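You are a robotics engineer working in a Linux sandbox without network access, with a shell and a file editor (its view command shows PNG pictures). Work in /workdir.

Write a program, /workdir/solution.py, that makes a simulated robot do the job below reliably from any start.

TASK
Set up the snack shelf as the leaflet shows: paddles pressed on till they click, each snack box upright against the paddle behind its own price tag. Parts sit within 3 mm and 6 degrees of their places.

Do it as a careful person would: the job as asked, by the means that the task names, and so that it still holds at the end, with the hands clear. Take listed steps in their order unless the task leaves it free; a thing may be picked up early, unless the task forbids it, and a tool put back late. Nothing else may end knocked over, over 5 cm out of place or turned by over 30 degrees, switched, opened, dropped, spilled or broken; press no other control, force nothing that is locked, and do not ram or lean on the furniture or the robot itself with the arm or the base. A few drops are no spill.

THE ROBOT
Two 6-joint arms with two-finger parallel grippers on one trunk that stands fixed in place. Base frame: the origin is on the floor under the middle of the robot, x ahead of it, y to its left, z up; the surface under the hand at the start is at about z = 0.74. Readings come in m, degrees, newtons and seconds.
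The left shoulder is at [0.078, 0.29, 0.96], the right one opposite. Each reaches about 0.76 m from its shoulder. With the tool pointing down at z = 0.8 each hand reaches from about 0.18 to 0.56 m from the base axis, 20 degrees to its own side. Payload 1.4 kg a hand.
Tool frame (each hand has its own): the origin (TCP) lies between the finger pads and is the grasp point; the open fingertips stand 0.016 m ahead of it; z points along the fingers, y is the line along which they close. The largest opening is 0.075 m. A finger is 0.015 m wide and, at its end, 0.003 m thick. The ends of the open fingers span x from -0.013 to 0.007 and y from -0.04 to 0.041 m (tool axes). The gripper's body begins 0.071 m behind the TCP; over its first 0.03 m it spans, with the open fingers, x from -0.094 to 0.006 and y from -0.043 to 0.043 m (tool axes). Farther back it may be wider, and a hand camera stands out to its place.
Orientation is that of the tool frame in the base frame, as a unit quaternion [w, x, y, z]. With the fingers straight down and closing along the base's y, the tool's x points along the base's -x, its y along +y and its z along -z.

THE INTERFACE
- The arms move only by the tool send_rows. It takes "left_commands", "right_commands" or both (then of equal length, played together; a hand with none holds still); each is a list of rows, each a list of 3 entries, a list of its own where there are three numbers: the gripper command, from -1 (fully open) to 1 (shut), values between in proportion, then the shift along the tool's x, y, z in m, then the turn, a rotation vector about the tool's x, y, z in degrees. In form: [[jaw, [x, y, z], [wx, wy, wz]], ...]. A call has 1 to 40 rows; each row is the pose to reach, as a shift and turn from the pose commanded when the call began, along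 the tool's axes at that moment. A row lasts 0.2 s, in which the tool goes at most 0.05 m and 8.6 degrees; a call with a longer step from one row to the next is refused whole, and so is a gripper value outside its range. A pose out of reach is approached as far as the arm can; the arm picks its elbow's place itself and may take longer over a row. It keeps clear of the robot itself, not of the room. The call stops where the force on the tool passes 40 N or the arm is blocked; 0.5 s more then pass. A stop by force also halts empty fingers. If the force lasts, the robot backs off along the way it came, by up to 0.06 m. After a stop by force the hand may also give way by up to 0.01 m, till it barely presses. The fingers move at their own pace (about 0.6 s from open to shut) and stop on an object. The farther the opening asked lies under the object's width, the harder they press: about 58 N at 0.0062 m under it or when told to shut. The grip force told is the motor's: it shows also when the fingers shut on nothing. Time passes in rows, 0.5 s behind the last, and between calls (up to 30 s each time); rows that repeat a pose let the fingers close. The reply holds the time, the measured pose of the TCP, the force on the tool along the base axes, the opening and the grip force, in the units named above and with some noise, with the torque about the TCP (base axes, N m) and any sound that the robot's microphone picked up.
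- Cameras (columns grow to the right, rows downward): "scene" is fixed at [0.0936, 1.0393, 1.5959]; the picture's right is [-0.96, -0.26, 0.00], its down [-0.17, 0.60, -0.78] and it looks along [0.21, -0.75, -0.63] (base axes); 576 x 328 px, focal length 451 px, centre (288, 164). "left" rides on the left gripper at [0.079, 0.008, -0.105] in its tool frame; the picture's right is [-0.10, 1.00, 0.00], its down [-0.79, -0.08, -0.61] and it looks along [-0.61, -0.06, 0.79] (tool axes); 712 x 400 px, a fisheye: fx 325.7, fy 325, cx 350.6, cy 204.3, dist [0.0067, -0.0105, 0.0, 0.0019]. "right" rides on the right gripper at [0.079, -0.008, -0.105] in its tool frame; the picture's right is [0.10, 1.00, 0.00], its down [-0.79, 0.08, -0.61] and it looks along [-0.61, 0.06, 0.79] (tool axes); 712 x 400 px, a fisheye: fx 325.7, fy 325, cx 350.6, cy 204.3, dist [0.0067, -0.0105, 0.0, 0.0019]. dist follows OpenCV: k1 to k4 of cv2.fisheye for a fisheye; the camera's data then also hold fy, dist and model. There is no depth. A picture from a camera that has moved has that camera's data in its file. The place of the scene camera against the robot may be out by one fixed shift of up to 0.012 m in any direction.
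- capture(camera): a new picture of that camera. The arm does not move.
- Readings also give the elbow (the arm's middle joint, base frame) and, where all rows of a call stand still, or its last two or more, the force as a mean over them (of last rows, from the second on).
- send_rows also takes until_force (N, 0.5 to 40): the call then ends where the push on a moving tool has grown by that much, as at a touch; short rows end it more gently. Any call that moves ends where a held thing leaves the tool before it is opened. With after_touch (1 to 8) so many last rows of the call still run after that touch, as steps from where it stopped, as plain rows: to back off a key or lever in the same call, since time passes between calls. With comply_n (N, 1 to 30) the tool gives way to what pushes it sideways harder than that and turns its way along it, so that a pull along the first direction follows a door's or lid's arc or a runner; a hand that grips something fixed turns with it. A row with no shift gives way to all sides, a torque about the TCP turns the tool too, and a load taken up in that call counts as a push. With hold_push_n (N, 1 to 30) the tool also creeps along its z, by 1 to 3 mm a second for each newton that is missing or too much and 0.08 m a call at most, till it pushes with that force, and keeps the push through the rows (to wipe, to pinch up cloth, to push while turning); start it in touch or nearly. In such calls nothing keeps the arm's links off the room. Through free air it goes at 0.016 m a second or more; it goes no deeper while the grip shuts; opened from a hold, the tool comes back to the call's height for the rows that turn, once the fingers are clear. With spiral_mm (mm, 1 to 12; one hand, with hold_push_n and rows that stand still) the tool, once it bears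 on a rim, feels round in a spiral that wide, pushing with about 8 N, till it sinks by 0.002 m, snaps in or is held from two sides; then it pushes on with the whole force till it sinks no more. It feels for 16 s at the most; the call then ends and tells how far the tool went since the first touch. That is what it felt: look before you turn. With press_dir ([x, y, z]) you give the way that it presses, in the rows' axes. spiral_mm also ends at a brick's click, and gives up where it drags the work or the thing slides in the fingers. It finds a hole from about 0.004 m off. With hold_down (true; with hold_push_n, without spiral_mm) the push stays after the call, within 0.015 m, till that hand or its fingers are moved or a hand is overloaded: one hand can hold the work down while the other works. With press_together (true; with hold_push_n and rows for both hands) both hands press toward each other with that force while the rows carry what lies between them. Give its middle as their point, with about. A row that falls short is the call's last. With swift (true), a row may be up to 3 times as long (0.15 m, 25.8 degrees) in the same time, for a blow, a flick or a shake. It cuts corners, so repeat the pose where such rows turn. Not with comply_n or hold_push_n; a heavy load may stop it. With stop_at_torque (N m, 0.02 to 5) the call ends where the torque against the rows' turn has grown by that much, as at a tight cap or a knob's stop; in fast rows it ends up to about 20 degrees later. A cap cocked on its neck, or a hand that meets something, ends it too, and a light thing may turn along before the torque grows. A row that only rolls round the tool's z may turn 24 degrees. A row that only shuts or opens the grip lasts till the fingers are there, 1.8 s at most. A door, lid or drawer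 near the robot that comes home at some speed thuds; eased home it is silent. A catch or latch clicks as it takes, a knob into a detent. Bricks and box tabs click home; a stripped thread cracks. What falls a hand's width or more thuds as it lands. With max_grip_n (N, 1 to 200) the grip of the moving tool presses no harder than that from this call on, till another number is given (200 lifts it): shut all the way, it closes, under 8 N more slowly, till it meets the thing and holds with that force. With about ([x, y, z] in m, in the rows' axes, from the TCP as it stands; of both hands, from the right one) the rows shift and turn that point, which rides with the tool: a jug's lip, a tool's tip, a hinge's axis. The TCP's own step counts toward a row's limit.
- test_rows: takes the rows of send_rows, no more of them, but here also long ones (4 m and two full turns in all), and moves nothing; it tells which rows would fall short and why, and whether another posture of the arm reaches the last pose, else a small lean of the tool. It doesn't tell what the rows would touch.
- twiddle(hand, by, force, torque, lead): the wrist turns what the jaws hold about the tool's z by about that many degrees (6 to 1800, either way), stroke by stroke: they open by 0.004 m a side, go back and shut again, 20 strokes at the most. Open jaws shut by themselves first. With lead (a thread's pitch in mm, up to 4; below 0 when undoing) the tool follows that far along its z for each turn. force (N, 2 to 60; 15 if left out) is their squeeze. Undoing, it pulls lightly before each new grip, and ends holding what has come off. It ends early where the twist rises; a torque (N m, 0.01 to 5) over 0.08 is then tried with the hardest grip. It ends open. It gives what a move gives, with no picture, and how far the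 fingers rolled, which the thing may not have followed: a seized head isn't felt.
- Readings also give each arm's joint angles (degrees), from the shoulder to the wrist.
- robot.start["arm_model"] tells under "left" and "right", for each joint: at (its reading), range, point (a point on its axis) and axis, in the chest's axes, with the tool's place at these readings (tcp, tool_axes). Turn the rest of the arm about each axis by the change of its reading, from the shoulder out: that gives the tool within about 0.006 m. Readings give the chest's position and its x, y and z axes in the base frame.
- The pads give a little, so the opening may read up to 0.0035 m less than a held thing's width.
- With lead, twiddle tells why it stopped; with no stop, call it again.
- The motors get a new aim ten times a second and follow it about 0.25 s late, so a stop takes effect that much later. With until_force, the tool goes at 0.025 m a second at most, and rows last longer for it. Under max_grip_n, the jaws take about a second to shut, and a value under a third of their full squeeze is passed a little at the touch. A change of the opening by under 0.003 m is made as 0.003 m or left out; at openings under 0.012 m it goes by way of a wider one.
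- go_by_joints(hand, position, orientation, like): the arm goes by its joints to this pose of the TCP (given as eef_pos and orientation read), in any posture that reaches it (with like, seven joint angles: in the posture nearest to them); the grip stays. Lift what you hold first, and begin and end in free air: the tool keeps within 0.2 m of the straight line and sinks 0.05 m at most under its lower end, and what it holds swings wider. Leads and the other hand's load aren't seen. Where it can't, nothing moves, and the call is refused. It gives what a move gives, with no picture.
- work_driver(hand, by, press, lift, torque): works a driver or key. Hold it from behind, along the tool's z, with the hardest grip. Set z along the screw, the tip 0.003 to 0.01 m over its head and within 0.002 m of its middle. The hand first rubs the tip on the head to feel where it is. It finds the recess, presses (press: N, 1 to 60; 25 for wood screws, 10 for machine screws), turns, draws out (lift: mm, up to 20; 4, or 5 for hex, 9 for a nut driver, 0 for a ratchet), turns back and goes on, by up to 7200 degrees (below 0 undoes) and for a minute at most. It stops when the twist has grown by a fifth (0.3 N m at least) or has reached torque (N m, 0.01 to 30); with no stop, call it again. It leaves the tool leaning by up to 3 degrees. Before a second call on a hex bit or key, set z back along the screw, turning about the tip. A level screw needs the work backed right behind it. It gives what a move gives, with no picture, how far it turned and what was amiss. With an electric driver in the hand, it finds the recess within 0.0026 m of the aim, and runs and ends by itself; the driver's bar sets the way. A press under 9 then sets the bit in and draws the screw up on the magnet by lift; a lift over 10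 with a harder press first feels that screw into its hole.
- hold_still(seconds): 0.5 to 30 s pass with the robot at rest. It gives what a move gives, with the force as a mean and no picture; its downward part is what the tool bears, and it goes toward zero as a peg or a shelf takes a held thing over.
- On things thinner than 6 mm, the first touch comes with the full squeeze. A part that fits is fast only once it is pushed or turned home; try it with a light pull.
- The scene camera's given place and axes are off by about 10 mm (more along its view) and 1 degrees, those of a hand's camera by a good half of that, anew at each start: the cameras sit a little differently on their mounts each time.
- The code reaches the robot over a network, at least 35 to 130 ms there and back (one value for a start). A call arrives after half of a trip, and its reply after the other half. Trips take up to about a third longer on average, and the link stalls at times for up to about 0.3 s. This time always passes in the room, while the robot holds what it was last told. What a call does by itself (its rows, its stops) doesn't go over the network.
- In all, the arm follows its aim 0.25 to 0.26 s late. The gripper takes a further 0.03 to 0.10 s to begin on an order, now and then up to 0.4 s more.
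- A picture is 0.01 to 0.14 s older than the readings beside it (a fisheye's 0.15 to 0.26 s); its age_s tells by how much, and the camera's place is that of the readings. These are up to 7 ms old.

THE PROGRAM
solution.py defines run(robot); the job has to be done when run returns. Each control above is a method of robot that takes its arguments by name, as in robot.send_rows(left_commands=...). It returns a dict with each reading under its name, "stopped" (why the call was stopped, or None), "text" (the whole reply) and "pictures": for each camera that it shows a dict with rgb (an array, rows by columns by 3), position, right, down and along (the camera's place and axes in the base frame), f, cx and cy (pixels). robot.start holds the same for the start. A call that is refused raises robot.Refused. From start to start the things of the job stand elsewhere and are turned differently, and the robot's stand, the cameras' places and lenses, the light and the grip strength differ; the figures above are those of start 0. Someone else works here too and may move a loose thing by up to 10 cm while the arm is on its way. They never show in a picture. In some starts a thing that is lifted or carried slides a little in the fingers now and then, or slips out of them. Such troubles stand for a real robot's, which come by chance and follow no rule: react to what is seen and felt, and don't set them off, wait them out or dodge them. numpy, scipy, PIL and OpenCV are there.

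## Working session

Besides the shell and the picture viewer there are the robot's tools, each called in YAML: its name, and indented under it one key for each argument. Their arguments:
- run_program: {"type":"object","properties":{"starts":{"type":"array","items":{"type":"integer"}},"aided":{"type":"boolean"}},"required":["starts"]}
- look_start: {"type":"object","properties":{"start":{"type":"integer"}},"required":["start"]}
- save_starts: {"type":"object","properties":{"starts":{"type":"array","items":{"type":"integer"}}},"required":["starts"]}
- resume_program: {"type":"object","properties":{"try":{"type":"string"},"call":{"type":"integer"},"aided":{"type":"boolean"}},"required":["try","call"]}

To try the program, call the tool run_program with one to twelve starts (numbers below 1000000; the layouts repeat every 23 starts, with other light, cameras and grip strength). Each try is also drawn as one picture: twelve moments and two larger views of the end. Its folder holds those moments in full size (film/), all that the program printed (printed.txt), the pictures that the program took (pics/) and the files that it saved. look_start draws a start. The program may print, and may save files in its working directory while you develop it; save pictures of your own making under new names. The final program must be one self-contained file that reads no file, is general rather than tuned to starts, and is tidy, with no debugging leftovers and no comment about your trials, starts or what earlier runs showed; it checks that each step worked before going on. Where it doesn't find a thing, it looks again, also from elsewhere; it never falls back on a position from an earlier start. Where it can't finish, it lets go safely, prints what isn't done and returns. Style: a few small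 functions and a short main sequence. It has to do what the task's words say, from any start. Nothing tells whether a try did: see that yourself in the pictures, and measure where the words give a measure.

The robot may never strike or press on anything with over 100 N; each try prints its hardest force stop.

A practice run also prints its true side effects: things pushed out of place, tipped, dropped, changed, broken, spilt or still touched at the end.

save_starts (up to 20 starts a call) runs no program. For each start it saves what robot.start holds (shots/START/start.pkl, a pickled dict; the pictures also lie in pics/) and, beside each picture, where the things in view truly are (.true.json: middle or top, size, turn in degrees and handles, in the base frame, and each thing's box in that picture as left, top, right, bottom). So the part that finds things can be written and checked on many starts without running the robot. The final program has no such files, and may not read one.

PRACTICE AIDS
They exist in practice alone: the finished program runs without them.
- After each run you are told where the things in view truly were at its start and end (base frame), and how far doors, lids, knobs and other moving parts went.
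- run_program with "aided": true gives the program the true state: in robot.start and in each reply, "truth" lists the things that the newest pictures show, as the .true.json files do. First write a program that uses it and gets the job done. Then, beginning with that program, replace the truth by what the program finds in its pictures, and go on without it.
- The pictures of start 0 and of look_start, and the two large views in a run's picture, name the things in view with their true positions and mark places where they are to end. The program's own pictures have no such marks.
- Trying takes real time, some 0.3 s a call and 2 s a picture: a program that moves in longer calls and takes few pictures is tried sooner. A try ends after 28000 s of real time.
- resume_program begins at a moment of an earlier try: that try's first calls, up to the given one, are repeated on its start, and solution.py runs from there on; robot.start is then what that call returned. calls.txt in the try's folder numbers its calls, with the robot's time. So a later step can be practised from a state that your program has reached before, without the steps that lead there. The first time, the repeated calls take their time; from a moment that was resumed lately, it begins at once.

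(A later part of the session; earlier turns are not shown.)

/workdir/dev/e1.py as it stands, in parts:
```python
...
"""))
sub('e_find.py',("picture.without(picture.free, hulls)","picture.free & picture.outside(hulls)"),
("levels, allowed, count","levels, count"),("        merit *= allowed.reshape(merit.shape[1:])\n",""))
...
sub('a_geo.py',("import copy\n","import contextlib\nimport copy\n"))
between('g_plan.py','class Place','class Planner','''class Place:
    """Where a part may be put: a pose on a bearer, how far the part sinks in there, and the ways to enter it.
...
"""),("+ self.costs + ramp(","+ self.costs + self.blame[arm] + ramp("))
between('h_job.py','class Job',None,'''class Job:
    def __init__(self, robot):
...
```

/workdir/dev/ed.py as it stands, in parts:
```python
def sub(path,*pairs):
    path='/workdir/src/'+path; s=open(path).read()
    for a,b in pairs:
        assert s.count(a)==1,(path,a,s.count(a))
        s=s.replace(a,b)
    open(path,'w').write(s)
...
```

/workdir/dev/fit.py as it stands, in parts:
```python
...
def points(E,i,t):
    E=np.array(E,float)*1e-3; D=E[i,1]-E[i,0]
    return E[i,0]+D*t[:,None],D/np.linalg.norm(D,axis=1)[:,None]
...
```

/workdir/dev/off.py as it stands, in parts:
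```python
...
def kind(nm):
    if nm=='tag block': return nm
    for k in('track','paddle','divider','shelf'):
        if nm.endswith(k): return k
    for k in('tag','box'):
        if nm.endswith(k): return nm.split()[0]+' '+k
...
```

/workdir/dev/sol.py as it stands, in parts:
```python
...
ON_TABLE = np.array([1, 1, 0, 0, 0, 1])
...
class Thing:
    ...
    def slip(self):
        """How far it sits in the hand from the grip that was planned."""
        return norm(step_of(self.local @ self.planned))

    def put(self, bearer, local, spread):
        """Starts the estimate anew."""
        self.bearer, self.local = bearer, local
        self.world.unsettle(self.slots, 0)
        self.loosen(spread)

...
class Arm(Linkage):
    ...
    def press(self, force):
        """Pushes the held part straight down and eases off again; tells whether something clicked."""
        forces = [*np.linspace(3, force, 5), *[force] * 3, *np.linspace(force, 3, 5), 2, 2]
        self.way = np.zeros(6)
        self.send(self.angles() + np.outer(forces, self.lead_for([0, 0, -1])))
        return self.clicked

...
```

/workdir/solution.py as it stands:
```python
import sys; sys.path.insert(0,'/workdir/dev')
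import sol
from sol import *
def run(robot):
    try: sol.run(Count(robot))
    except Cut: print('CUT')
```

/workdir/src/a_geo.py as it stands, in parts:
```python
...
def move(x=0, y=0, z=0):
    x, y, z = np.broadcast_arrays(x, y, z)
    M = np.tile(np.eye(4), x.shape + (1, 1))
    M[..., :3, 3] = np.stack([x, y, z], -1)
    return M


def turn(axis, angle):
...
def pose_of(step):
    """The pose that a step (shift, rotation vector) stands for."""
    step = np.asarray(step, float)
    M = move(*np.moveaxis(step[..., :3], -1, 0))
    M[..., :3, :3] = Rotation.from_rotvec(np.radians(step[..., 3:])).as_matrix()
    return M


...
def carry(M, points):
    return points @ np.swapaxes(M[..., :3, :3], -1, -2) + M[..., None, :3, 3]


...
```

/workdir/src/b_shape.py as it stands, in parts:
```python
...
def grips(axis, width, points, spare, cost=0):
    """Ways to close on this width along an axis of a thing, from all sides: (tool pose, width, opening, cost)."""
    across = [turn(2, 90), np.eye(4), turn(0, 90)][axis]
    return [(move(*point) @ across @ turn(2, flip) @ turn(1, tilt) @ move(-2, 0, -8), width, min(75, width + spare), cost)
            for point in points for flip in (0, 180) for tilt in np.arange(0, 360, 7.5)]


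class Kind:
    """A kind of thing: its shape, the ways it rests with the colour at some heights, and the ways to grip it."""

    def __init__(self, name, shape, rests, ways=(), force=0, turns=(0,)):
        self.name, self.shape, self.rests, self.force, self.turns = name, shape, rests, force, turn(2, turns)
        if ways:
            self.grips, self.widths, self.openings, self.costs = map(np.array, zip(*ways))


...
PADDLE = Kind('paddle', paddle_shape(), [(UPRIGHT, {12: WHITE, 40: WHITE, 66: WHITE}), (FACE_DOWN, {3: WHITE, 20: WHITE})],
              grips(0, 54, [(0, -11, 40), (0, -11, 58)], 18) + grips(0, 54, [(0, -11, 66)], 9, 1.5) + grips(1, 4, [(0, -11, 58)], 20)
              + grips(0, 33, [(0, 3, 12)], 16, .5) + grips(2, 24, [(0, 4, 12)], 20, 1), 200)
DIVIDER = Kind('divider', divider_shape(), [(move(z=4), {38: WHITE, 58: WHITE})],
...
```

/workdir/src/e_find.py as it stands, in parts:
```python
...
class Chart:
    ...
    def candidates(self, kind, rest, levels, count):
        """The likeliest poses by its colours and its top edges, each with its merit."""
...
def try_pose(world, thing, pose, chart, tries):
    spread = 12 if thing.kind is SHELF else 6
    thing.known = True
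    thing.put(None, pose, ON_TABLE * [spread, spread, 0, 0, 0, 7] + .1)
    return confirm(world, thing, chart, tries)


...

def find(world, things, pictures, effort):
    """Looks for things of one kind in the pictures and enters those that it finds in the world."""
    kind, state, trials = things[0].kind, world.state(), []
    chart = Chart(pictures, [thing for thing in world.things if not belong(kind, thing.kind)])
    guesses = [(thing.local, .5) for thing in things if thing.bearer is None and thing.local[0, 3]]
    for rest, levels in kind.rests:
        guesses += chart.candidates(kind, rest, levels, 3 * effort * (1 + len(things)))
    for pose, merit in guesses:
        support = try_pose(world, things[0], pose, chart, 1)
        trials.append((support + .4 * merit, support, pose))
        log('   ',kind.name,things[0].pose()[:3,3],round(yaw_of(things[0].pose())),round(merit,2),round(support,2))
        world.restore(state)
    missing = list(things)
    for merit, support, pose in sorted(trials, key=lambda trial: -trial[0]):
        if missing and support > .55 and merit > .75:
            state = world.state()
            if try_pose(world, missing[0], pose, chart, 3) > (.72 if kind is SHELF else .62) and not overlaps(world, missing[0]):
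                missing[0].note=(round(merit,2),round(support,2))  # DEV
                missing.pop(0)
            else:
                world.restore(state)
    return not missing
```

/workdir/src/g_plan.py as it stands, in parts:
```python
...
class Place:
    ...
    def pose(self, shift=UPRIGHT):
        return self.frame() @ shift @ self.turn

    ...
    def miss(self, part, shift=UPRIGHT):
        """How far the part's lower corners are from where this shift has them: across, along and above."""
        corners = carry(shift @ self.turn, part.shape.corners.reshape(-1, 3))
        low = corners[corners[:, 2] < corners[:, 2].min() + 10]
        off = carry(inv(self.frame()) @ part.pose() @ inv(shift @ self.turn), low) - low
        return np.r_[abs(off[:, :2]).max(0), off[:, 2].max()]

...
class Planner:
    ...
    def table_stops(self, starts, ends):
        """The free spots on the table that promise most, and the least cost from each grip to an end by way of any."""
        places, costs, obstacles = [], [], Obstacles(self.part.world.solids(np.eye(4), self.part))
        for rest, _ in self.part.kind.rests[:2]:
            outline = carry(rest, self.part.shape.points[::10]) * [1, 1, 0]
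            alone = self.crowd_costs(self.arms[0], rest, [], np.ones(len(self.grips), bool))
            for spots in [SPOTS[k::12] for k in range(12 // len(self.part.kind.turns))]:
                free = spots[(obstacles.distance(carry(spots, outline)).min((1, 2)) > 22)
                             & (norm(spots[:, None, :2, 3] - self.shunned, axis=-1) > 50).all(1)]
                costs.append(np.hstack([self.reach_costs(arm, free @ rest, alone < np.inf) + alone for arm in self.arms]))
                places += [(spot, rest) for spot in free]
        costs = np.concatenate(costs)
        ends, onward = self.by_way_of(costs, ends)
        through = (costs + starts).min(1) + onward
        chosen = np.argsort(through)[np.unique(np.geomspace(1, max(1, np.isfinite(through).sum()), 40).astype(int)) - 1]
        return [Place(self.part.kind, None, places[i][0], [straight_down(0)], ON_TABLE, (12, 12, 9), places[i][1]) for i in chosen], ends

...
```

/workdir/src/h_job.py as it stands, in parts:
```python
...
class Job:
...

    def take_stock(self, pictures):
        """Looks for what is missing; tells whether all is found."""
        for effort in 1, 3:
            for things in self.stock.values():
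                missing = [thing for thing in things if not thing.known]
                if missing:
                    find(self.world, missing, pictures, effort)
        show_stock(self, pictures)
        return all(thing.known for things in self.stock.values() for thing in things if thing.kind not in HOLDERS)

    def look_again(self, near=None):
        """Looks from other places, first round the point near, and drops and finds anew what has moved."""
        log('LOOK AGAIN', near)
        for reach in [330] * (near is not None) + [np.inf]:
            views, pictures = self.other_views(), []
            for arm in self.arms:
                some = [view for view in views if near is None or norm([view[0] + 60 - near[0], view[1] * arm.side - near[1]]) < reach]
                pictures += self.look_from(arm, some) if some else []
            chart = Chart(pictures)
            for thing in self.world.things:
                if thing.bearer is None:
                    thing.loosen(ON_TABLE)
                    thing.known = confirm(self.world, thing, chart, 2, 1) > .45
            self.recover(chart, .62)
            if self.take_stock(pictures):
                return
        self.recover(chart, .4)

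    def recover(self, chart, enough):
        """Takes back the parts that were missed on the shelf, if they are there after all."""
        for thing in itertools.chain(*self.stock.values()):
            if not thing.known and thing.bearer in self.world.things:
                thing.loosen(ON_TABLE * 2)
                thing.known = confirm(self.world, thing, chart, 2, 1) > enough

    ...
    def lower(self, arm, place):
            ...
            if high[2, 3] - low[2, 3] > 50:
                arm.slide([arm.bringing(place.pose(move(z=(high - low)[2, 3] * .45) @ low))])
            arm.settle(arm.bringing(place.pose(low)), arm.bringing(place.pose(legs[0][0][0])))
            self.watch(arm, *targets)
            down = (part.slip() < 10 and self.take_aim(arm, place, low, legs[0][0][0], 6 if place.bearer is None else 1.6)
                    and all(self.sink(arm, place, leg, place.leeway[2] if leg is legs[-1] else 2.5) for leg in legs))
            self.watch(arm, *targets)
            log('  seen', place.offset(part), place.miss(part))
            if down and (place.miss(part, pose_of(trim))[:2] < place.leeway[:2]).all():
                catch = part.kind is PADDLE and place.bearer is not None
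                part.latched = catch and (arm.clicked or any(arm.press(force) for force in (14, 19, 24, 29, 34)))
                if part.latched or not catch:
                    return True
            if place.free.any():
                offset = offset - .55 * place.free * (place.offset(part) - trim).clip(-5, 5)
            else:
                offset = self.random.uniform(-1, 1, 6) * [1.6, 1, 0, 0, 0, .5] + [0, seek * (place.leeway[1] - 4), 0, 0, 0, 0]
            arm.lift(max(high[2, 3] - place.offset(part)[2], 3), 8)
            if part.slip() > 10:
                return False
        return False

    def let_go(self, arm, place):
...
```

```bash
cd /workdir; cat rs; cat dev/x6.py; cat dev/rp.py; cat dev/g1.py; cat dev/final.py
```

```text
#!/bin/bash
# rs RUN CALL FIRST LAST MORE : solution.py resumes from a checkpoint
cd /workdir; printf "PATH='/workdir/runs/$1/c%04d.pkl'; FIRST,LAST,MORE=$3,$4,$5\n" $2 | cat - dev/x7.py > dev/x8.py; dev/py build.py x8.py
def run(robot):
    try: sol.run(Count(robot))
    except Cut: print('CUT')
"""replay the survey of a run offline: rp.py RUN [RUN...]"""
from off import *
import sys,glob,json,os,re
from k5 import calls
class Replay:
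    Refused=Exception
    def __init__(s,run):
        s.d=d=glob.glob(f'/workdir/runs/{run}')[0]; s.calls=calls(run+'/.'[:0]) if 0 else []
        f=open(d+'/calls.pkl','rb')
        try:
            while 1: s.calls.append(pickle.load(f))
        except EOFError: pass
        s.n=int(d.split('start')[1]); s.start=pickle.load(open(d+'/start.pkl' if os.path.exists(d+'/start.pkl') else f'/workdir/shots/{s.n}/start.pkl','rb'))
        s.pics=sorted((p for p in glob.glob(d+'/pics/*.png') if '/000_' not in p),key=lambda p:int(os.path.basename(p).split('_')[0])); s.i=s.k=0
    def capture(s,camera):
        while s.calls[s.i][1]!='capture': s.i+=1
        s.i+=1; p=s.pics[s.k]; s.k+=1; assert camera in os.path.basename(p)
        return {'pictures':{camera:{**s.start['pictures'][camera],'rgb':cv2.imread(p)[:,:,::-1].copy()}}}
    def send_rows(s,**k):
        if s.calls[s.i][1]=='capture': return {**s.calls[s.i-1][2],'text':''}
        s.i+=1
        if 'hand' not in k:
            while s.calls[s.i][1]=='send_rows' and list(k)[0] in s.calls[s.i][3]: s.i+=1
        return {**s.calls[s.i-1][2],'text':''}
    go_by_joints=send_rows
def layout(n):
    import p1
    return [({'block':'tag block','tag':c+' tag','box':c+' box'}.get(k,k),M) for k,c,M in p1.layout(n%23)]
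def survey(run,full=True):
    if run.isdigit():
        r=type('R',(),dict(n=int(run),start=pickle.load(open(f'/workdir/shots/{run}/start.pkl','rb')))); job=Job(r); L=sv.pics(r.n)
        def look_from(a,views):
            P=[]
            for l in L:
                if l[1]==a.name and l[2]=='survey': a.q,a.aim,a.gap=l[3:6]; P.append(Picture(a,l[6]))
            return P
        job.look_from=look_from
        for a in job.arms: a.resume=int
    else: r=Replay(run); job=Job(r)
    keep={}
    job.look_again=int; ts=job.take_stock
    def take_stock(p): keep['p']=p; return ts(p) if full else True
    job.take_stock=take_stock; job.survey(); [vars(job).pop(k,0) for k in ("take_stock","look_from")]; return r,job,keep['p']
if __name__=='__main__':
    for run in sys.argv[1:]:
        t0=time.process_time(); r,job,P=survey(run); tr=layout(r.n); out=[]
        G=np.eye(4) if not job.shelf.known else job.shelf.pose()@inv([M for k,M in tr if k=='shelf'][0])
        for k,ts in job.stock.items():
            for t in ts:
                if not t.known: out.append('MISS:'+k.name); continue
                c=[G@M@T for kk,M in tr if kk==k.name for T in k.turns]
                e=step_of(inv(np.array(c))@t.pose()) if c else np.zeros((1,6)); e=e[norm(e,axis=1).argmin()]
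                out.append(f'{k.name[:2]}{t.note[1]*100:.0f}'+(f'!({norm(e[:3]):.0f},{norm(e[3:]):.0f})' if norm(e)>9 else ''))
        print(run,*out,f'{time.process_time()-t0:.0f}s',flush=True)
from off import *
import sys,p1
class R:
    def __init__(s,n): s.start=pickle.load(open(f'/workdir/shots/{n}/start.pkl','rb'))
def setup(n):
    job=Job(R(n))
    for k,c,M in p1.layout(n):
        k={'block':'tag block','tag':c+' tag','box':c+' box'}.get(k,k); t=[t for t in job.stock[KINDS[k]] if not t.known][0]; t.local=M; t.known=True
    return job
if __name__=='__main__':
  for n in eval(sys.argv[1]):
    job=setup(n); t0=time.time(); out=[]
    for goals in job.steps():
        for _ in goals:
            empty=[g for g in goals if job.empty([g])]
            plans=[job.plan(g,goals) for g in empty]; i=np.argmax([np.nan_to_num(p[0],posinf=0) for p in plans]); goal=empty[i]; o=''; c=plans[i][0]
            for leg in range(4):
                cc,*pl=job.plan(goal,goals) if leg else plans[i]
                if cc==np.inf: break
                a,j,pl,t=pl; tl=np.degrees(np.arccos(-(pl.pose()@t.kind.grips[j])[2,2])); o+=a.name[0].upper()+f'{t.kind.widths[j]}'+(f'/{tl:.0f}' if tl>45 else ''); t.bearer=pl.bearer; t.local=pl.local@pl.turn; t.latched=True; t.passing=pl.local is not goal.local
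                if not job.empty([goal]): break
            out.append(f'{o}:{c:.0f}')
    print(n,*out,f'{time.time()-t0:.0f}s',flush=True)
"""writes the self-contained solution.py from src/, without the dev lines"""
import glob,re,ast,sys
out=[]
for l in ''.join(open(f).read() for f in sorted(glob.glob('/workdir/src/[a-z]_*.py'))).split('\n'):
    if l.endswith('# KEEP'): l=re.sub(r'note\(picture, thing, (.*)\)  # KEEP',r'\1',l)
    elif l.endswith('# DEV') or re.match(r'\s*(log|note|checkpoint|show_stock|compare)\(',l): continue
    out.append(l)
src='\n'.join(out); ast.parse(src)
assert not re.search(r'\b(log|note|checkpoint|show_stock|compare)\(',src.replace('np.log(','')) and 'Dev' not in src
open(sys.argv[1] if len(sys.argv)>1 else '/workdir/solution.py','w').write(src); print(len(out),'lines')
```

```bash
cd /workdir; cat > /tmp/e.py <<'E'
from ed import *
sub('b_shape.py',
('''    """A kind of thing: its shape, the ways it rests with the colour at some heights, and the ways to grip it."""

    def __init__(self, name, shape, rests, ways=(), force=0, turns=(0,)):
        self.name, self.shape, self.rests, self.force, self.turns = name, shape, rests, force, turn(2, turns)
''','''    """A kind of thing: its shape, the ways it rests with the colour at some heights, the ways to grip it, and how it may topple."""

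    def __init__(self, name, shape, rests, ways=(), force=0, turns=(0,), topples=()):
        self.name, self.shape, self.rests, self.force, self.turns, self.toppled = name, shape, rests, force, turn(2, turns), []
        for angle in topples:
            heights = carry(turn(0, angle), shape.corners)[..., 2]
            levels = dict.fromkeys(np.ptp(heights) * np.array([.3, .6, .9]), max(rests[0][1].values()))
            self.toppled.append((move(z=-heights.min()) @ turn(0, angle), levels))
'''),
("grips(2, 24, [(0, 4, 12)], 20, 1), 200)","grips(2, 24, [(0, 4, 12)], 20, 1), 200, topples=(20, 35, 50, 65, 78, -113))"))
sub('e_find.py',
('''    thing.known = True
    thing.put(None, pose, ON_TABLE * [spread, spread, 0, 0, 0, 7] + .1)
''','''    thing.known, leaning = True, abs(pose[2, :3]).max() < .99
    thing.put(None, pose, np.array([spread, spread, leaning, 4 * leaning, 4 * leaning, 7]) + .1)
'''),
("    for rest, levels in kind.rests:\n        guesses += chart.candidates(kind, rest, levels, 3 * effort * (1 + len(things)))\n",
 "    for rest, levels in kind.toppled if toppled else kind.rests:\n        guesses += chart.candidates(kind, rest, levels, 3 * effort * (1 + len(things)))\n"),
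("def find(world, things, pictures, effort):","def find(world, things, pictures, effort, toppled=False):"))
sub('h_job.py',
('''        self.recover(chart, .4)
''','''        self.recover(chart, .4)
        self.take_stock(pictures, (1,), toppled=True)
'''),
('''    def take_stock(self, pictures):''','''    def take_stock(self, pictures, efforts=(1, 3), toppled=False):'''),
("        for effort in 1, 3:\n","        for effort in efforts:\n"),
("find(self.world, missing, pictures, effort)","find(self.world, missing, pictures, effort, toppled)"),
('''            if down and (place.miss(part, pose_of(trim))[:2] < place.leeway[:2]).all():
                catch = part.kind is PADDLE and place.bearer is not None
                part.latched = catch and (arm.clicked or any(arm.press(force) for force in (14, 19, 24, 29, 34)))
                if part.latched or not catch:
                    return True
''','''            seated = down and (place.miss(part, pose_of(trim))[:2] < place.leeway[:2]).all()
            if seated:
                catch = part.kind is PADDLE and place.bearer is not None
                part.latched = catch and (arm.clicked or any(arm.press(force) for force in (14, 19, 24, 29, 34)))
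                if part.latched or not catch:
                    return True
'''),
('''            if part.slip() > 10:
                return False
        return False
''','''            if seated or part.slip() > 10:
                return False
        return False
'''))
sub('g_plan.py',
('''            outline = carry(rest, self.part.shape.points[::10]) * [1, 1, 0]
''','''            points = carry(rest, self.part.shape.points[::10])
            fallen = points @ [[1, 0, 0], [0, 1, 0], [0, -.8 * bool(self.part.kind.toppled), 0]]
            outline = np.r_[points * [1, 1, 0], fallen[::2]]
'''),
("for rest, _ in self.part.kind.rests[:2]:","for rest, _ in self.part.kind.rests:"))
E
dev/py /tmp/e.py; dev/py build.py x6.py; cat dev/x7.py; dev/py g1.py "range(23)" | cut -c1-200
```

```text
def run(robot):
    import glob
    job,=recall(PATH,Count(robot)); Dev.limit=Dev.calls+MORE; Dev.secs=900
    try:
        for goals in job.steps()[FIRST:LAST]:
            empty=job.fill(goals); log('STEP DONE',len(empty),time.process_time())
        job.park()
    except Cut: pass
0 L42:3 L42L42:8 L42L42:9 R54/45:3 R54:1 R24R33R54:22 R3:1 R3:0 R4:8 R50:1 R50:0 L66:2 R66:2 L66:2 18s
1 L42:4 L42:2 L42:2 R54/68:7 R54/45:3 R54:2 R3/45:3 R3:1 R50:2 R50:1 R50:0 L66:3 R66:3 L66:2 6s
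2 L42:6 L42:2 L42L42:8 R54/45:4 R54:1 R33R54:12 R3:1 R3:0 R50:1 R50:0 R50:0 R36:3 L66:3 L66:2 15s
3 L42:2 L42R42:8 L9R42:17 R54/45:3 R54:1 R54:2 R3:1 R3:0 R50:0 R50:0 R50:0 L66/45:4 L66:3 R66:2 14s
4 R42:5 L42:4 R9L42:17 R54:1 R54:1 R54/60:5 R3:0 R3:0 R50:0 R50:0 R50:0 L36/68:9 L66:3 R66:2 8s
5 R42:9 L42R42:10 L9R42:16 R54:0 R54:1 R54R54:8 R3:0 R3:0 R4:9 R50:1 R50:1 L66/45:5 L66:3 R66:1 17s
6 L42:2 R42:2 L42:1 R54/52:4 R54:9 R54/52:3 R3:1 R3:0 R50:1 R50:0 R50:0 L66:3 L66:2 R66:2 7s
7 L42L42:8 L42L42:8 L42L42:8 R54L54:7 R33R33L54:20 R24R33L4:22 L3/45:3 R3:1 R4:15 R50:1 R50:0 L66:3 R66:2 L66:2 41s
8 R42/45:7 L42:4 L42R42:8 R54:1 R54:1 R33R4:11 R3:0 R3:0 R50:0 R50:0 R50:0 L66/45:5 L66:3 R66:2 14s
9 L42R9:26 R42:3 L42R42:9 R4:2 R33R33R54:19 R33L33R54:21 R3:1 R3:0 R4:8 R50:0 R50:0 L66/52:11 R36:4 L66:4 31s
10 L42:0 L42L42:7 L9L42:16 R4/60:5 R4/45:3 R24R33L54:22 L3:1 R3:1 L50/45:6 R50:1 R50:0 R66:2 L66:2 L66:1 17s
11 L42R42:9 R42/45:6 L42/45R42:13 R4:6 R54R4:8 R54R54:7 R3:1 R3:1 R4:14 R4:8 R50:0 L36/60:8 L66/45:5 R66:2 22s
12 L42R9:28 L42R42:8 R42:8 R4:1 R54:0 R24R33R54:21 R3L3/52:28 R3:0 R4:9 R50:0 R50:0 L66/52:5 R36:4 L66:4 19s
13 L42R42:7 L42L42:8 L9R42:17 R54:2 R54:2 R54:1 R3:0 R3:0 R50:0 R50:0 R50:0 L66:4 L66:2 R66:2 15s
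14 L42:1 L42:3 L42L42:8 R4L54:7 R54/52:4 R54:1 L3:1 R3:1 R50/45:4 R50:1 R50:0 R66:3 L66:2 L66:2 14s
15 R42:2 L42:1 L42:0 R54/60:6 R33R54/68:22 L33L54:13 R3:3 R3:1 R50:2 R50:0 R50:0 R66:3 L66:3 L66:2 17s
16 L42:3 R42:3 L42:1 R54/52:4 R54/45:3 R54:2 R3:2 R3:1 R50:1 R50:0 R50:0 L66/45:4 R66:3 L66:2 5s
17 L42:3 R42:3 L42R42:8 R54/52:4 R54:2 R33R54:12 R3:1 R3:0 R50:1 R50:0 R50:0 L66/45:4 L66:3 R66:2 16s
18 L42:2 L42:0 L42:2 L54/52:5 R33R33L54:21 R33L33L54:20 L3/45:3 R3/45:3 L50:2 L50:1 R50:0 R66/45:4 L66:2 L66:2 20s
19 R42:1 L42L42:7 R9R42:16 R54:1 R54:0 R33L33R54:20 R3:0 R3:0 R50:0 R50:0 R50:0 L66:2 L66:2 R66:2 19s
20 L42:1 L42:2 L42:2 R54/68:7 R54:2 R33R54:15 L3:2 R3:0 R4:9 R50:1 R50:0 L66:2 L66:2 R66:2 8s
21 L42:4 L42:1 L42:0 R54/45:3 R33R54:12 R33L33R54:20 R3:1 R3:0 R50:1 R50:0 R50:0 L66:2 L66:2 R66:2 18s
22 L42:2 L42:0 L42:2 R54/52:4 R54:2 R33R33R54:20 R3:2 R3:0 R50:2 R50:0 R50:0 R66:2 L66:2 L66:2 10s
```

```bash
cd /workdir; ./rs 036_start46 346 1 2 130; cat solution.py | head -20
```

```text
import sys; sys.path.insert(0,'/workdir/dev')
import sol
from sol import *
PATH='/workdir/runs/036_start46/c0346.pkl'; FIRST,LAST,MORE=1,2,130
def run(robot):
    import glob
    job,=recall(PATH,Count(robot)); Dev.limit=Dev.calls+MORE; Dev.secs=900
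    try:
        for goals in job.steps()[FIRST:LAST]:
            empty=job.fill(goals); log('STEP DONE',len(empty),time.process_time())
        job.park()
    except Cut: pass
```

resume_program:
  try: "036_start46"
  call: 346
  aided: true

```text
start 46: the program ran to its end; ended at 940 s after 90 calls; force stops 0; side effects: none; picture: runs/037_start46/film.png
truly, at the start (base frame, m): spare snack shelf middle [0.463, 0.004, 0.775], turned -90.0 degrees; lane divider middle [0.496, -0.168, 0.775], turned -85.0 degrees; lane divider middle [0.5, -0.212, 0.775], turned -85.0 degrees; pusher track middle [0.387, 0.244, 0.755], turned 104.0 degrees; yellow price tag middle [0.313, -0.238, 0.761], turned -106.0 degrees; yellow oat bites box middle [0.336, 0.411, 0.787], turned -74.0 degrees; pusher track middle [0.246, 0.07, 0.755], turned 154.0 degrees; red price tag middle [0.244, -0.218, 0.761], turned -106.0 degrees; red raisins box middle [0.465, 0.371, 0.787], turned -108.0 degrees; pusher track middle [0.606, 0.259, 0.755], turned 48.0 degrees; green price tag middle [0.278, -0.228, 0.761], turned -106.0 degrees; green apple chips box middle [0.404, -0.392, 0.787], turned -63.0 degrees; pusher paddle middle [0.675, -0.221, 0.753], turned 33.0 degrees; pusher paddle middle [0.589, -0.316, 0.777], turned -72.0 degrees; pusher paddle middle [0.409, -0.291, 0.777], turned -98.0 degrees; tag block middle [0.278, -0.228, 0.747], turned -106.0 degrees
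truly, at the end (base frame, m): spare snack shelf middle [0.463, 0.004, 0.775], turned -90.0 degrees; lane divider middle [0.496, -0.168, 0.775], turned -85.0 degrees; lane divider middle [0.5, -0.212, 0.775], turned -85.0 degrees; pusher track middle [0.467, 0.004, 0.767], turned -90.0 degrees; yellow price tag middle [0.313, -0.238, 0.761], turned -106.0 degrees; yellow oat bites box middle [0.336, 0.411, 0.787], turned -74.0 degrees; pusher track middle [0.468, -0.086, 0.767], turned -90.0 degrees; red price tag middle [0.244, -0.218, 0.761], turned -106.0 degrees; red raisins box middle [0.465, 0.371, 0.787], turned -108.0 degrees; pusher track middle [0.467, 0.094, 0.767], turned -90.0 degrees; green price tag middle [0.278, -0.227, 0.761], turned -106.0 degrees; green apple chips box middle [0.404, -0.392, 0.787], turned -63.0 degrees; pusher paddle middle [0.529, -0.086, 0.804], turned -89.0 degrees; pusher paddle middle [0.528, 0.004, 0.804], turned -89.0 degrees; pusher paddle middle [0.528, 0.094, 0.804], turned -90.0 degrees; tag block middle [0.278, -0.228, 0.747], turned -106.0 degrees
```

```bash
cd /workdir
dev/py final.py; python3 -m pyflakes solution.py 2>&1 | head
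```

```text
1583 lines
python3.13: No module named pyflakes
```

run_program:
  starts: [48,59,66,67,68]

```text
start 48: the program ran to its end; ended at 988 s after 423 calls; force stops 0; side effects: none; picture: runs/038_start48/film.png
truly, at the start (base frame, m): spare snack shelf middle [0.495, -0.003, 0.775], turned -90.0 degrees; lane divider middle [0.372, -0.193, 0.775], turned -75.0 degrees; lane divider middle [0.383, -0.236, 0.775], turned -75.0 degrees; pusher track middle [0.346, 0.206, 0.755], turned 84.0 degrees; yellow price tag middle [0.441, -0.315, 0.761], turned -90.0 degrees; yellow oat bites box middle [0.449, 0.317, 0.787], turned -81.0 degrees; pusher track middle [0.578, 0.317, 0.755], turned -2.0 degrees; red price tag middle [0.369, -0.315, 0.761], turned -90.0 degrees; red raisins box middle [0.421, 0.416, 0.787], turned -55.0 degrees; pusher track middle [0.255, 0.366, 0.755], turned -172.0 degrees; green price tag middle [0.405, -0.315, 0.761], turned -90.0 degrees; green apple chips box middle [0.27, -0.388, 0.787], turned -68.0 degrees; pusher paddle middle [0.7, -0.305, 0.777], turned -104.0 degrees; pusher paddle middle [0.61, -0.283, 0.777], turned -74.0 degrees; pusher paddle middle [0.447, -0.422, 0.753], turned -110.0 degrees; tag block middle [0.405, -0.315, 0.747], turned -90.0 degrees
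truly, at the end (base frame, m): spare snack shelf middle [0.495, -0.003, 0.775], turned -90.0 degrees; lane divider middle [0.5, 0.042, 0.783], turned -89.0 degrees; lane divider middle [0.501, -0.047, 0.783], turned -90.0 degrees; pusher track middle [0.5, 0.087, 0.767], turned -90.0 degrees; yellow price tag middle [0.407, 0.086, 0.775], turned -90.0 degrees; yellow oat bites box middle [0.53, 0.088, 0.813], turned -90.0 degrees; pusher track middle [0.501, -0.093, 0.767], turned -90.0 degrees; red price tag middle [0.407, -0.004, 0.775], turned -90.0 degrees; red raisins box middle [0.53, -0.004, 0.813], turned -91.0 degrees; pusher track middle [0.5, -0.003, 0.767], turned -90.0 degrees; green price tag middle [0.408, -0.094, 0.775], turned -90.0 degrees; green apple chips box middle [0.531, -0.092, 0.813], turned -90.0 degrees; pusher paddle middle [0.561, 0.087, 0.804], turned -90.0 degrees; tag block middle [0.404, -0.315, 0.747], turned -90.0 degrees; divider rack middle [0.378, -0.215, 0.75], turned 14.0 degrees
The shelf is set up.

start 59: the program ran to its end; ended at 1034 s after 461 calls; force stops 0; side effects: none; picture: runs/038_start59/film.png
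truly, at the start (base frame, m): spare snack shelf middle [0.494, -0.062, 0.775], turned -84.0 degrees; lane divider middle [0.457, -0.256, 0.775], turned -93.0 degrees; lane divider middle [0.455, -0.3, 0.775], turned -93.0 degrees; pusher track middle [0.521, 0.173, 0.755], turned 86.0 degrees; yellow price tag middle [0.491, -0.365, 0.761], turned -90.0 degrees; yellow oat bites box middle [0.341, 0.393, 0.787], turned -54.0 degrees; pusher track middle [0.332, 0.021, 0.755], turned 170.0 degrees; red price tag middle [0.419, -0.365, 0.761], turned -90.0 degrees; red raisins box middle [0.396, 0.273, 0.787], turned -97.0 degrees; pusher track middle [0.653, 0.278, 0.755], turned -175.0 degrees; green price tag middle [0.455, -0.365, 0.761], turned -90.0 degrees; green apple chips box middle [0.479, -0.493, 0.787], turned -78.0 degrees; pusher paddle middle [0.6, -0.322, 0.777], turned -88.0 degrees; pusher paddle middle [0.596, -0.392, 0.777], turned -92.0 degrees; pusher paddle middle [0.564, -0.473, 0.777], turned -53.0 degrees; tag block middle [0.455, -0.365, 0.747], turned -90.0 degrees
truly, at the end (base frame, m): spare snack shelf middle [0.494, -0.062, 0.775], turned -84.0 degrees; lane divider middle [0.504, -0.106, 0.783], turned -84.0 degrees; lane divider middle [0.495, -0.016, 0.783], turned -84.0 degrees; pusher track middle [0.491, 0.028, 0.767], turned -85.0 degrees; yellow price tag middle [0.399, 0.019, 0.775], turned -84.0 degrees; yellow oat bites box middle [0.521, 0.031, 0.813], turned -85.0 degrees; pusher track middle [0.509, -0.151, 0.767], turned -84.0 degrees; red price tag middle [0.407, -0.071, 0.775], turned -85.0 degrees; red raisins box middle [0.53, -0.059, 0.813], turned -85.0 degrees; pusher track middle [0.5, -0.061, 0.767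], turned -85.0 degrees; green price tag middle [0.416, -0.161, 0.775], turned -84.0 degrees; green apple chips box middle [0.538, -0.146, 0.813], turned -84.0 degrees; pusher paddle middle [0.569, -0.145, 0.804], turned -84.0 degrees; tag block middle [0.449, -0.363, 0.747], turned -91.0 degrees; divider rack middle [0.456, -0.278, 0.75], turned -3.0 degrees
The shelf is set up.

start 66: the program ran to its end; ended at 910 s after 390 calls; force stops 0; side effects: none; picture: runs/038_start66/film.png
truly, at the start (base frame, m): spare snack shelf middle [0.477, 0.054, 0.775], turned -100.0 degrees; lane divider middle [0.378, -0.142, 0.775], turned -95.0 degrees; lane divider middle [0.374, -0.186, 0.775], turned -95.0 degrees; pusher track middle [0.409, 0.243, 0.755], turned -91.0 degrees; yellow price tag middle [0.451, -0.266, 0.761], turned -84.0 degrees; yellow oat bites box middle [0.418, 0.39, 0.787], turned -115.0 degrees; pusher track middle [0.42, 0.307, 0.755], turned -93.0 degrees; red price tag middle [0.379, -0.274, 0.761], turned -84.0 degrees; red raisins box middle [0.472, 0.505, 0.787], turned -63.0 degrees; pusher track middle [0.274, 0.499, 0.755], turned -32.0 degrees; green price tag middle [0.415, -0.27, 0.761], turned -84.0 degrees; green apple chips box middle [0.314, -0.295, 0.787], turned -115.0 degrees; pusher paddle middle [0.63, -0.263, 0.777], turned -70.0 degrees; pusher paddle middle [0.571, -0.196, 0.777], turned -87.0 degrees; pusher paddle middle [0.528, -0.38, 0.753], turned -161.0 degrees; tag block middle [0.415, -0.27, 0.747], turned -84.0 degrees
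truly, at the end (base frame, m): spare snack shelf middle [0.477, 0.054, 0.775], turned -100.0 degrees; lane divider middle [0.49, 0.097, 0.783], turned -100.0 degrees; lane divider middle [0.475, 0.009, 0.783], turned -100.0 degrees; pusher track middle [0.498, 0.142, 0.767], turned -100.0 degrees; yellow price tag middle [0.406, 0.158, 0.775], turned 81.0 degrees; yellow oat bites box middle [0.526, 0.136, 0.813], turned -99.0 degrees; pusher track middle [0.482, 0.053, 0.767], turned -100.0 degrees; red price tag middle [0.391, 0.068, 0.775], turned -100.0 degrees; red raisins box middle [0.511, 0.047, 0.813], turned 80.0 degrees; pusher track middle [0.467, -0.036, 0.767], turned -100.0 degrees; green price tag middle [0.375, -0.021, 0.775], turned -100.0 degrees; green apple chips box middle [0.496, -0.042, 0.813], turned -99.0 degrees; pusher paddle middle [0.527, -0.046, 0.804], turned -99.0 degrees; tag block middle [0.414, -0.27, 0.747], turned -83.0 degrees; divider rack middle [0.376, -0.163, 0.75], turned -5.0 degrees
The shelf is set up.

start 67: the program ran to its end; ended at 1443 s after 561 calls; force stops 0; side effects: none; picture: runs/038_start67/film.png
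truly, at the start (base frame, m): spare snack shelf middle [0.477, 0.005, 0.775], turned -92.0 degrees; lane divider middle [0.385, -0.19, 0.775], turned -93.0 degrees; lane divider middle [0.382, -0.233, 0.775], turned -93.0 degrees; pusher track middle [0.491, 0.203, 0.755], turned -105.0 degrees; yellow price tag middle [0.397, -0.3, 0.761], turned -84.0 degrees; yellow oat bites box middle [0.392, 0.464, 0.787], turned 162.0 degrees; pusher track middle [0.259, 0.212, 0.755], turned 159.0 degrees; red price tag middle [0.325, -0.308, 0.761], turned -84.0 degrees; red raisins box middle [0.573, 0.415, 0.787], turned -57.0 degrees; pusher track middle [0.435, 0.324, 0.755], turned -95.0 degrees; green price tag middle [0.361, -0.304, 0.761], turned -84.0 degrees; green apple chips box middle [0.339, -0.434, 0.787], turned -134.0 degrees; pusher paddle middle [0.629, -0.326, 0.753], turned 117.0 degrees; pusher paddle middle [0.454, -0.306, 0.777], turned -95.0 degrees; pusher paddle middle [0.503, -0.433, 0.753], turned -135.0 degrees; tag block middle [0.361, -0.304, 0.747], turned -84.0 degrees
truly, at the end (base frame, m): spare snack shelf middle [0.478, 0.005, 0.775], turned -92.0 degrees; lane divider middle [0.481, -0.04, 0.783], turned -92.0 degrees; lane divider middle [0.485, 0.05, 0.783], turned -92.0 degrees; pusher track middle [0.483, 0.004, 0.767], turned -92.0 degrees; yellow price tag middle [0.393, 0.097, 0.775], turned -92.0 degrees; yellow oat bites box middle [0.516, 0.093, 0.813], turned 88.0 degrees; pusher track middle [0.486, 0.095, 0.767], turned -91.0 degrees; red price tag middle [0.39, 0.007, 0.775], turned -92.0 degrees; red raisins box middle [0.513, 0.003, 0.813], turned -92.0 degrees; pusher track middle [0.48, -0.086, 0.767], turned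 -92.0 degrees; green price tag middle [0.387, -0.083, 0.775], turned -92.0 degrees; green apple chips box middle [0.51, -0.088, 0.813], turned -92.0 degrees; tag block middle [0.362, -0.304, 0.747], turned -85.0 degrees; divider rack middle [0.383, -0.216, 0.75], turned -4.0 degrees
The shelf is set up.

start 68: the program ran to its end; ended at 1003 s after 430 calls; force stops 0; side effects: none; picture: runs/038_start68/film.png
truly, at the start (base frame, m): spare snack shelf middle [0.47, 0.048, 0.775], turned -89.0 degrees; lane divider middle [0.519, -0.145, 0.775], turned -86.0 degrees; lane divider middle [0.523, -0.189, 0.775], turned -86.0 degrees; pusher track middle [0.28, 0.312, 0.755], turned -2.0 degrees; yellow price tag middle [0.438, -0.272, 0.761], turned -95.0 degrees; yellow oat bites box middle [0.427, 0.383, 0.787], turned -78.0 degrees; pusher track middle [0.239, -0.018, 0.755], turned -47.0 degrees; red price tag middle [0.366, -0.266, 0.761], turned -95.0 degrees; red raisins box middle [0.46, 0.529, 0.787], turned 167.0 degrees; pusher track middle [0.295, 0.54, 0.755], turned -25.0 degrees; green price tag middle [0.402, -0.269, 0.761], turned -95.0 degrees; green apple chips box middle [0.42, -0.41, 0.787], turned -66.0 degrees; pusher paddle middle [0.594, -0.273, 0.753], turned 72.0 degrees; pusher paddle middle [0.498, -0.26, 0.777], turned -108.0 degrees; pusher paddle middle [0.56, -0.379, 0.777], turned -104.0 degrees; tag block middle [0.402, -0.269, 0.747], turned -95.0 degrees
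truly, at the end (base frame, m): spare snack shelf middle [0.47, 0.048, 0.775], turned -89.0 degrees; lane divider middle [0.475, 0.093, 0.783], turned -89.0 degrees; lane divider middle [0.476, 0.003, 0.783], turned -89.0 degrees; pusher track middle [0.476, 0.048, 0.767], turned -89.0 degrees; yellow price tag middle [0.382, 0.136, 0.775], turned -89.0 degrees; yellow oat bites box middle [0.504, 0.138, 0.813], turned -89.0 degrees; pusher track middle [0.475, 0.138, 0.767], turned -90.0 degrees; red price tag middle [0.383, 0.046, 0.775], turned -89.0 degrees; red raisins box middle [0.505, 0.048, 0.813], turned 89.0 degrees; pusher track middle [0.477, -0.042, 0.767], turned -89.0 degrees; green price tag middle [0.384, -0.044, 0.775], turned -89.0 degrees; green apple chips box middle [0.506, -0.041, 0.813], turned -89.0 degrees; pusher paddle middle [0.538, -0.042, 0.804], turned -89.0 degrees; tag block middle [0.403, -0.269, 0.747], turned -95.0 degrees
The shelf is set up.
```

```bash
cd /workdir; ls runs/038_start59 | head; cat runs/038_start59/printed.txt | head; ls runs/038_start59/film | head -20; md5sum solution.py; mkdir -p keep; cp solution.py keep/solution_038.py
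```

```text
calls.txt
film
film.png
pics
printed.txt
solution.py
The shelf is set up.
00_0s.png
01_24s.png
02_95s.png
03_125s.png
04_158s.png
05_241s.png
06_303s.png
07_432s.png
08_546s.png
09_679s.png
10_933s.png
11_1034s.png
d094e48854e437b1a1deaf02b17e986d  solution.py
```

View /workdir/runs/038_start59/film.png

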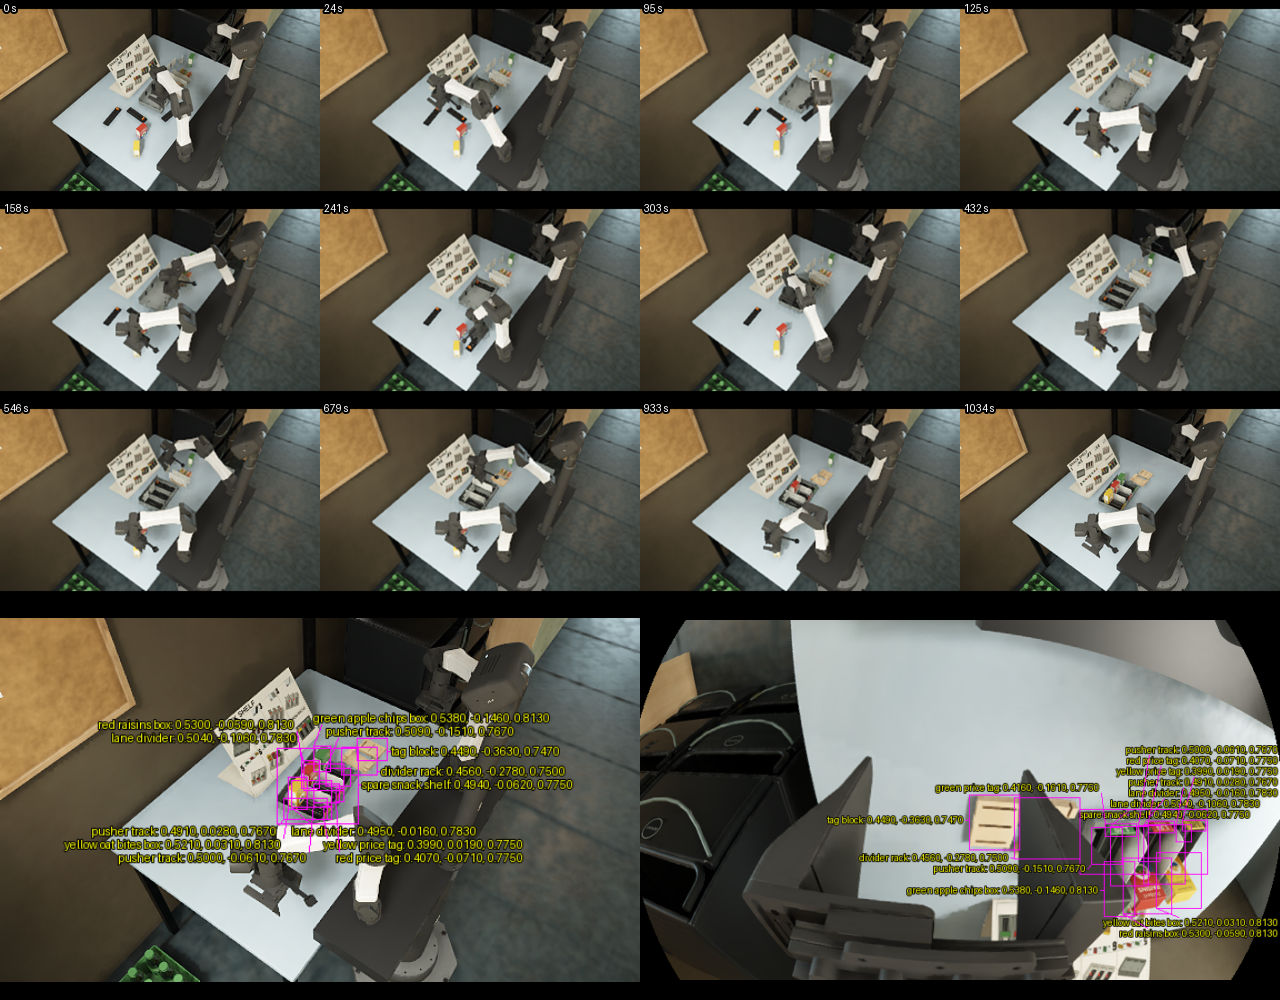

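```bash
cd /workdir; sed -n 1,60p solution.py; sed -n '/^# -* shapes/,/^def depth_in/p' solution.py | head -70
```

```text
"""Sets up the snack shelf: tracks, paddles, dividers, price tags and boxes, in the leaflet's order.

Lengths are in mm and angles in degrees. The world frame is the base frame raised to the table top.
A thing's own frame has its origin under its middle, x along its width and y toward its back.
"""
import contextlib
import copy
import itertools

import cv2
import numpy as np
from scipy.spatial.transform import Rotation

inv, norm = np.linalg.inv, np.linalg.norm
TABLE = 740
SIDE = {'left': 1, 'right': -1}


# ---------------------------------------------------------------- poses

def move(x=0, y=0, z=0):
    x, y, z = np.broadcast_arrays(x, y, z)
    M = np.tile(np.eye(4), x.shape + (1, 1))
    M[..., :3, 3] = np.stack([x, y, z], -1)
    return M


def turn(axis, angle):
    a = np.radians(angle)
    i, j = (axis + 1) % 3, (axis + 2) % 3
    M = np.tile(np.eye(4), np.shape(a) + (1, 1))
    M[..., i, i] = M[..., j, j] = np.cos(a)
    M[..., j, i], M[..., i, j] = np.sin(a), -np.sin(a)
    return M


def pose_of(step):
    """The pose that a step (shift, rotation vector) stands for."""
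    step = np.asarray(step, float)
    M = move(*np.moveaxis(step[..., :3], -1, 0))
    M[..., :3, :3] = Rotation.from_rotvec(np.radians(step[..., 3:])).as_matrix()
    return M


def step_of(M):
    return np.concatenate([M[..., :3, 3], np.degrees(Rotation.from_matrix(M[..., :3, :3]).as_rotvec())], -1)


def carry(M, points):
    return points @ np.swapaxes(M[..., :3, :3], -1, -2) + M[..., None, :3, 3]


def flat(x, y, yaw):
    return move(x, y) @ turn(2, yaw)


def yaw_of(M):
    return np.degrees(np.arctan2(M[..., 1, 0], M[..., 0, 0]))
```

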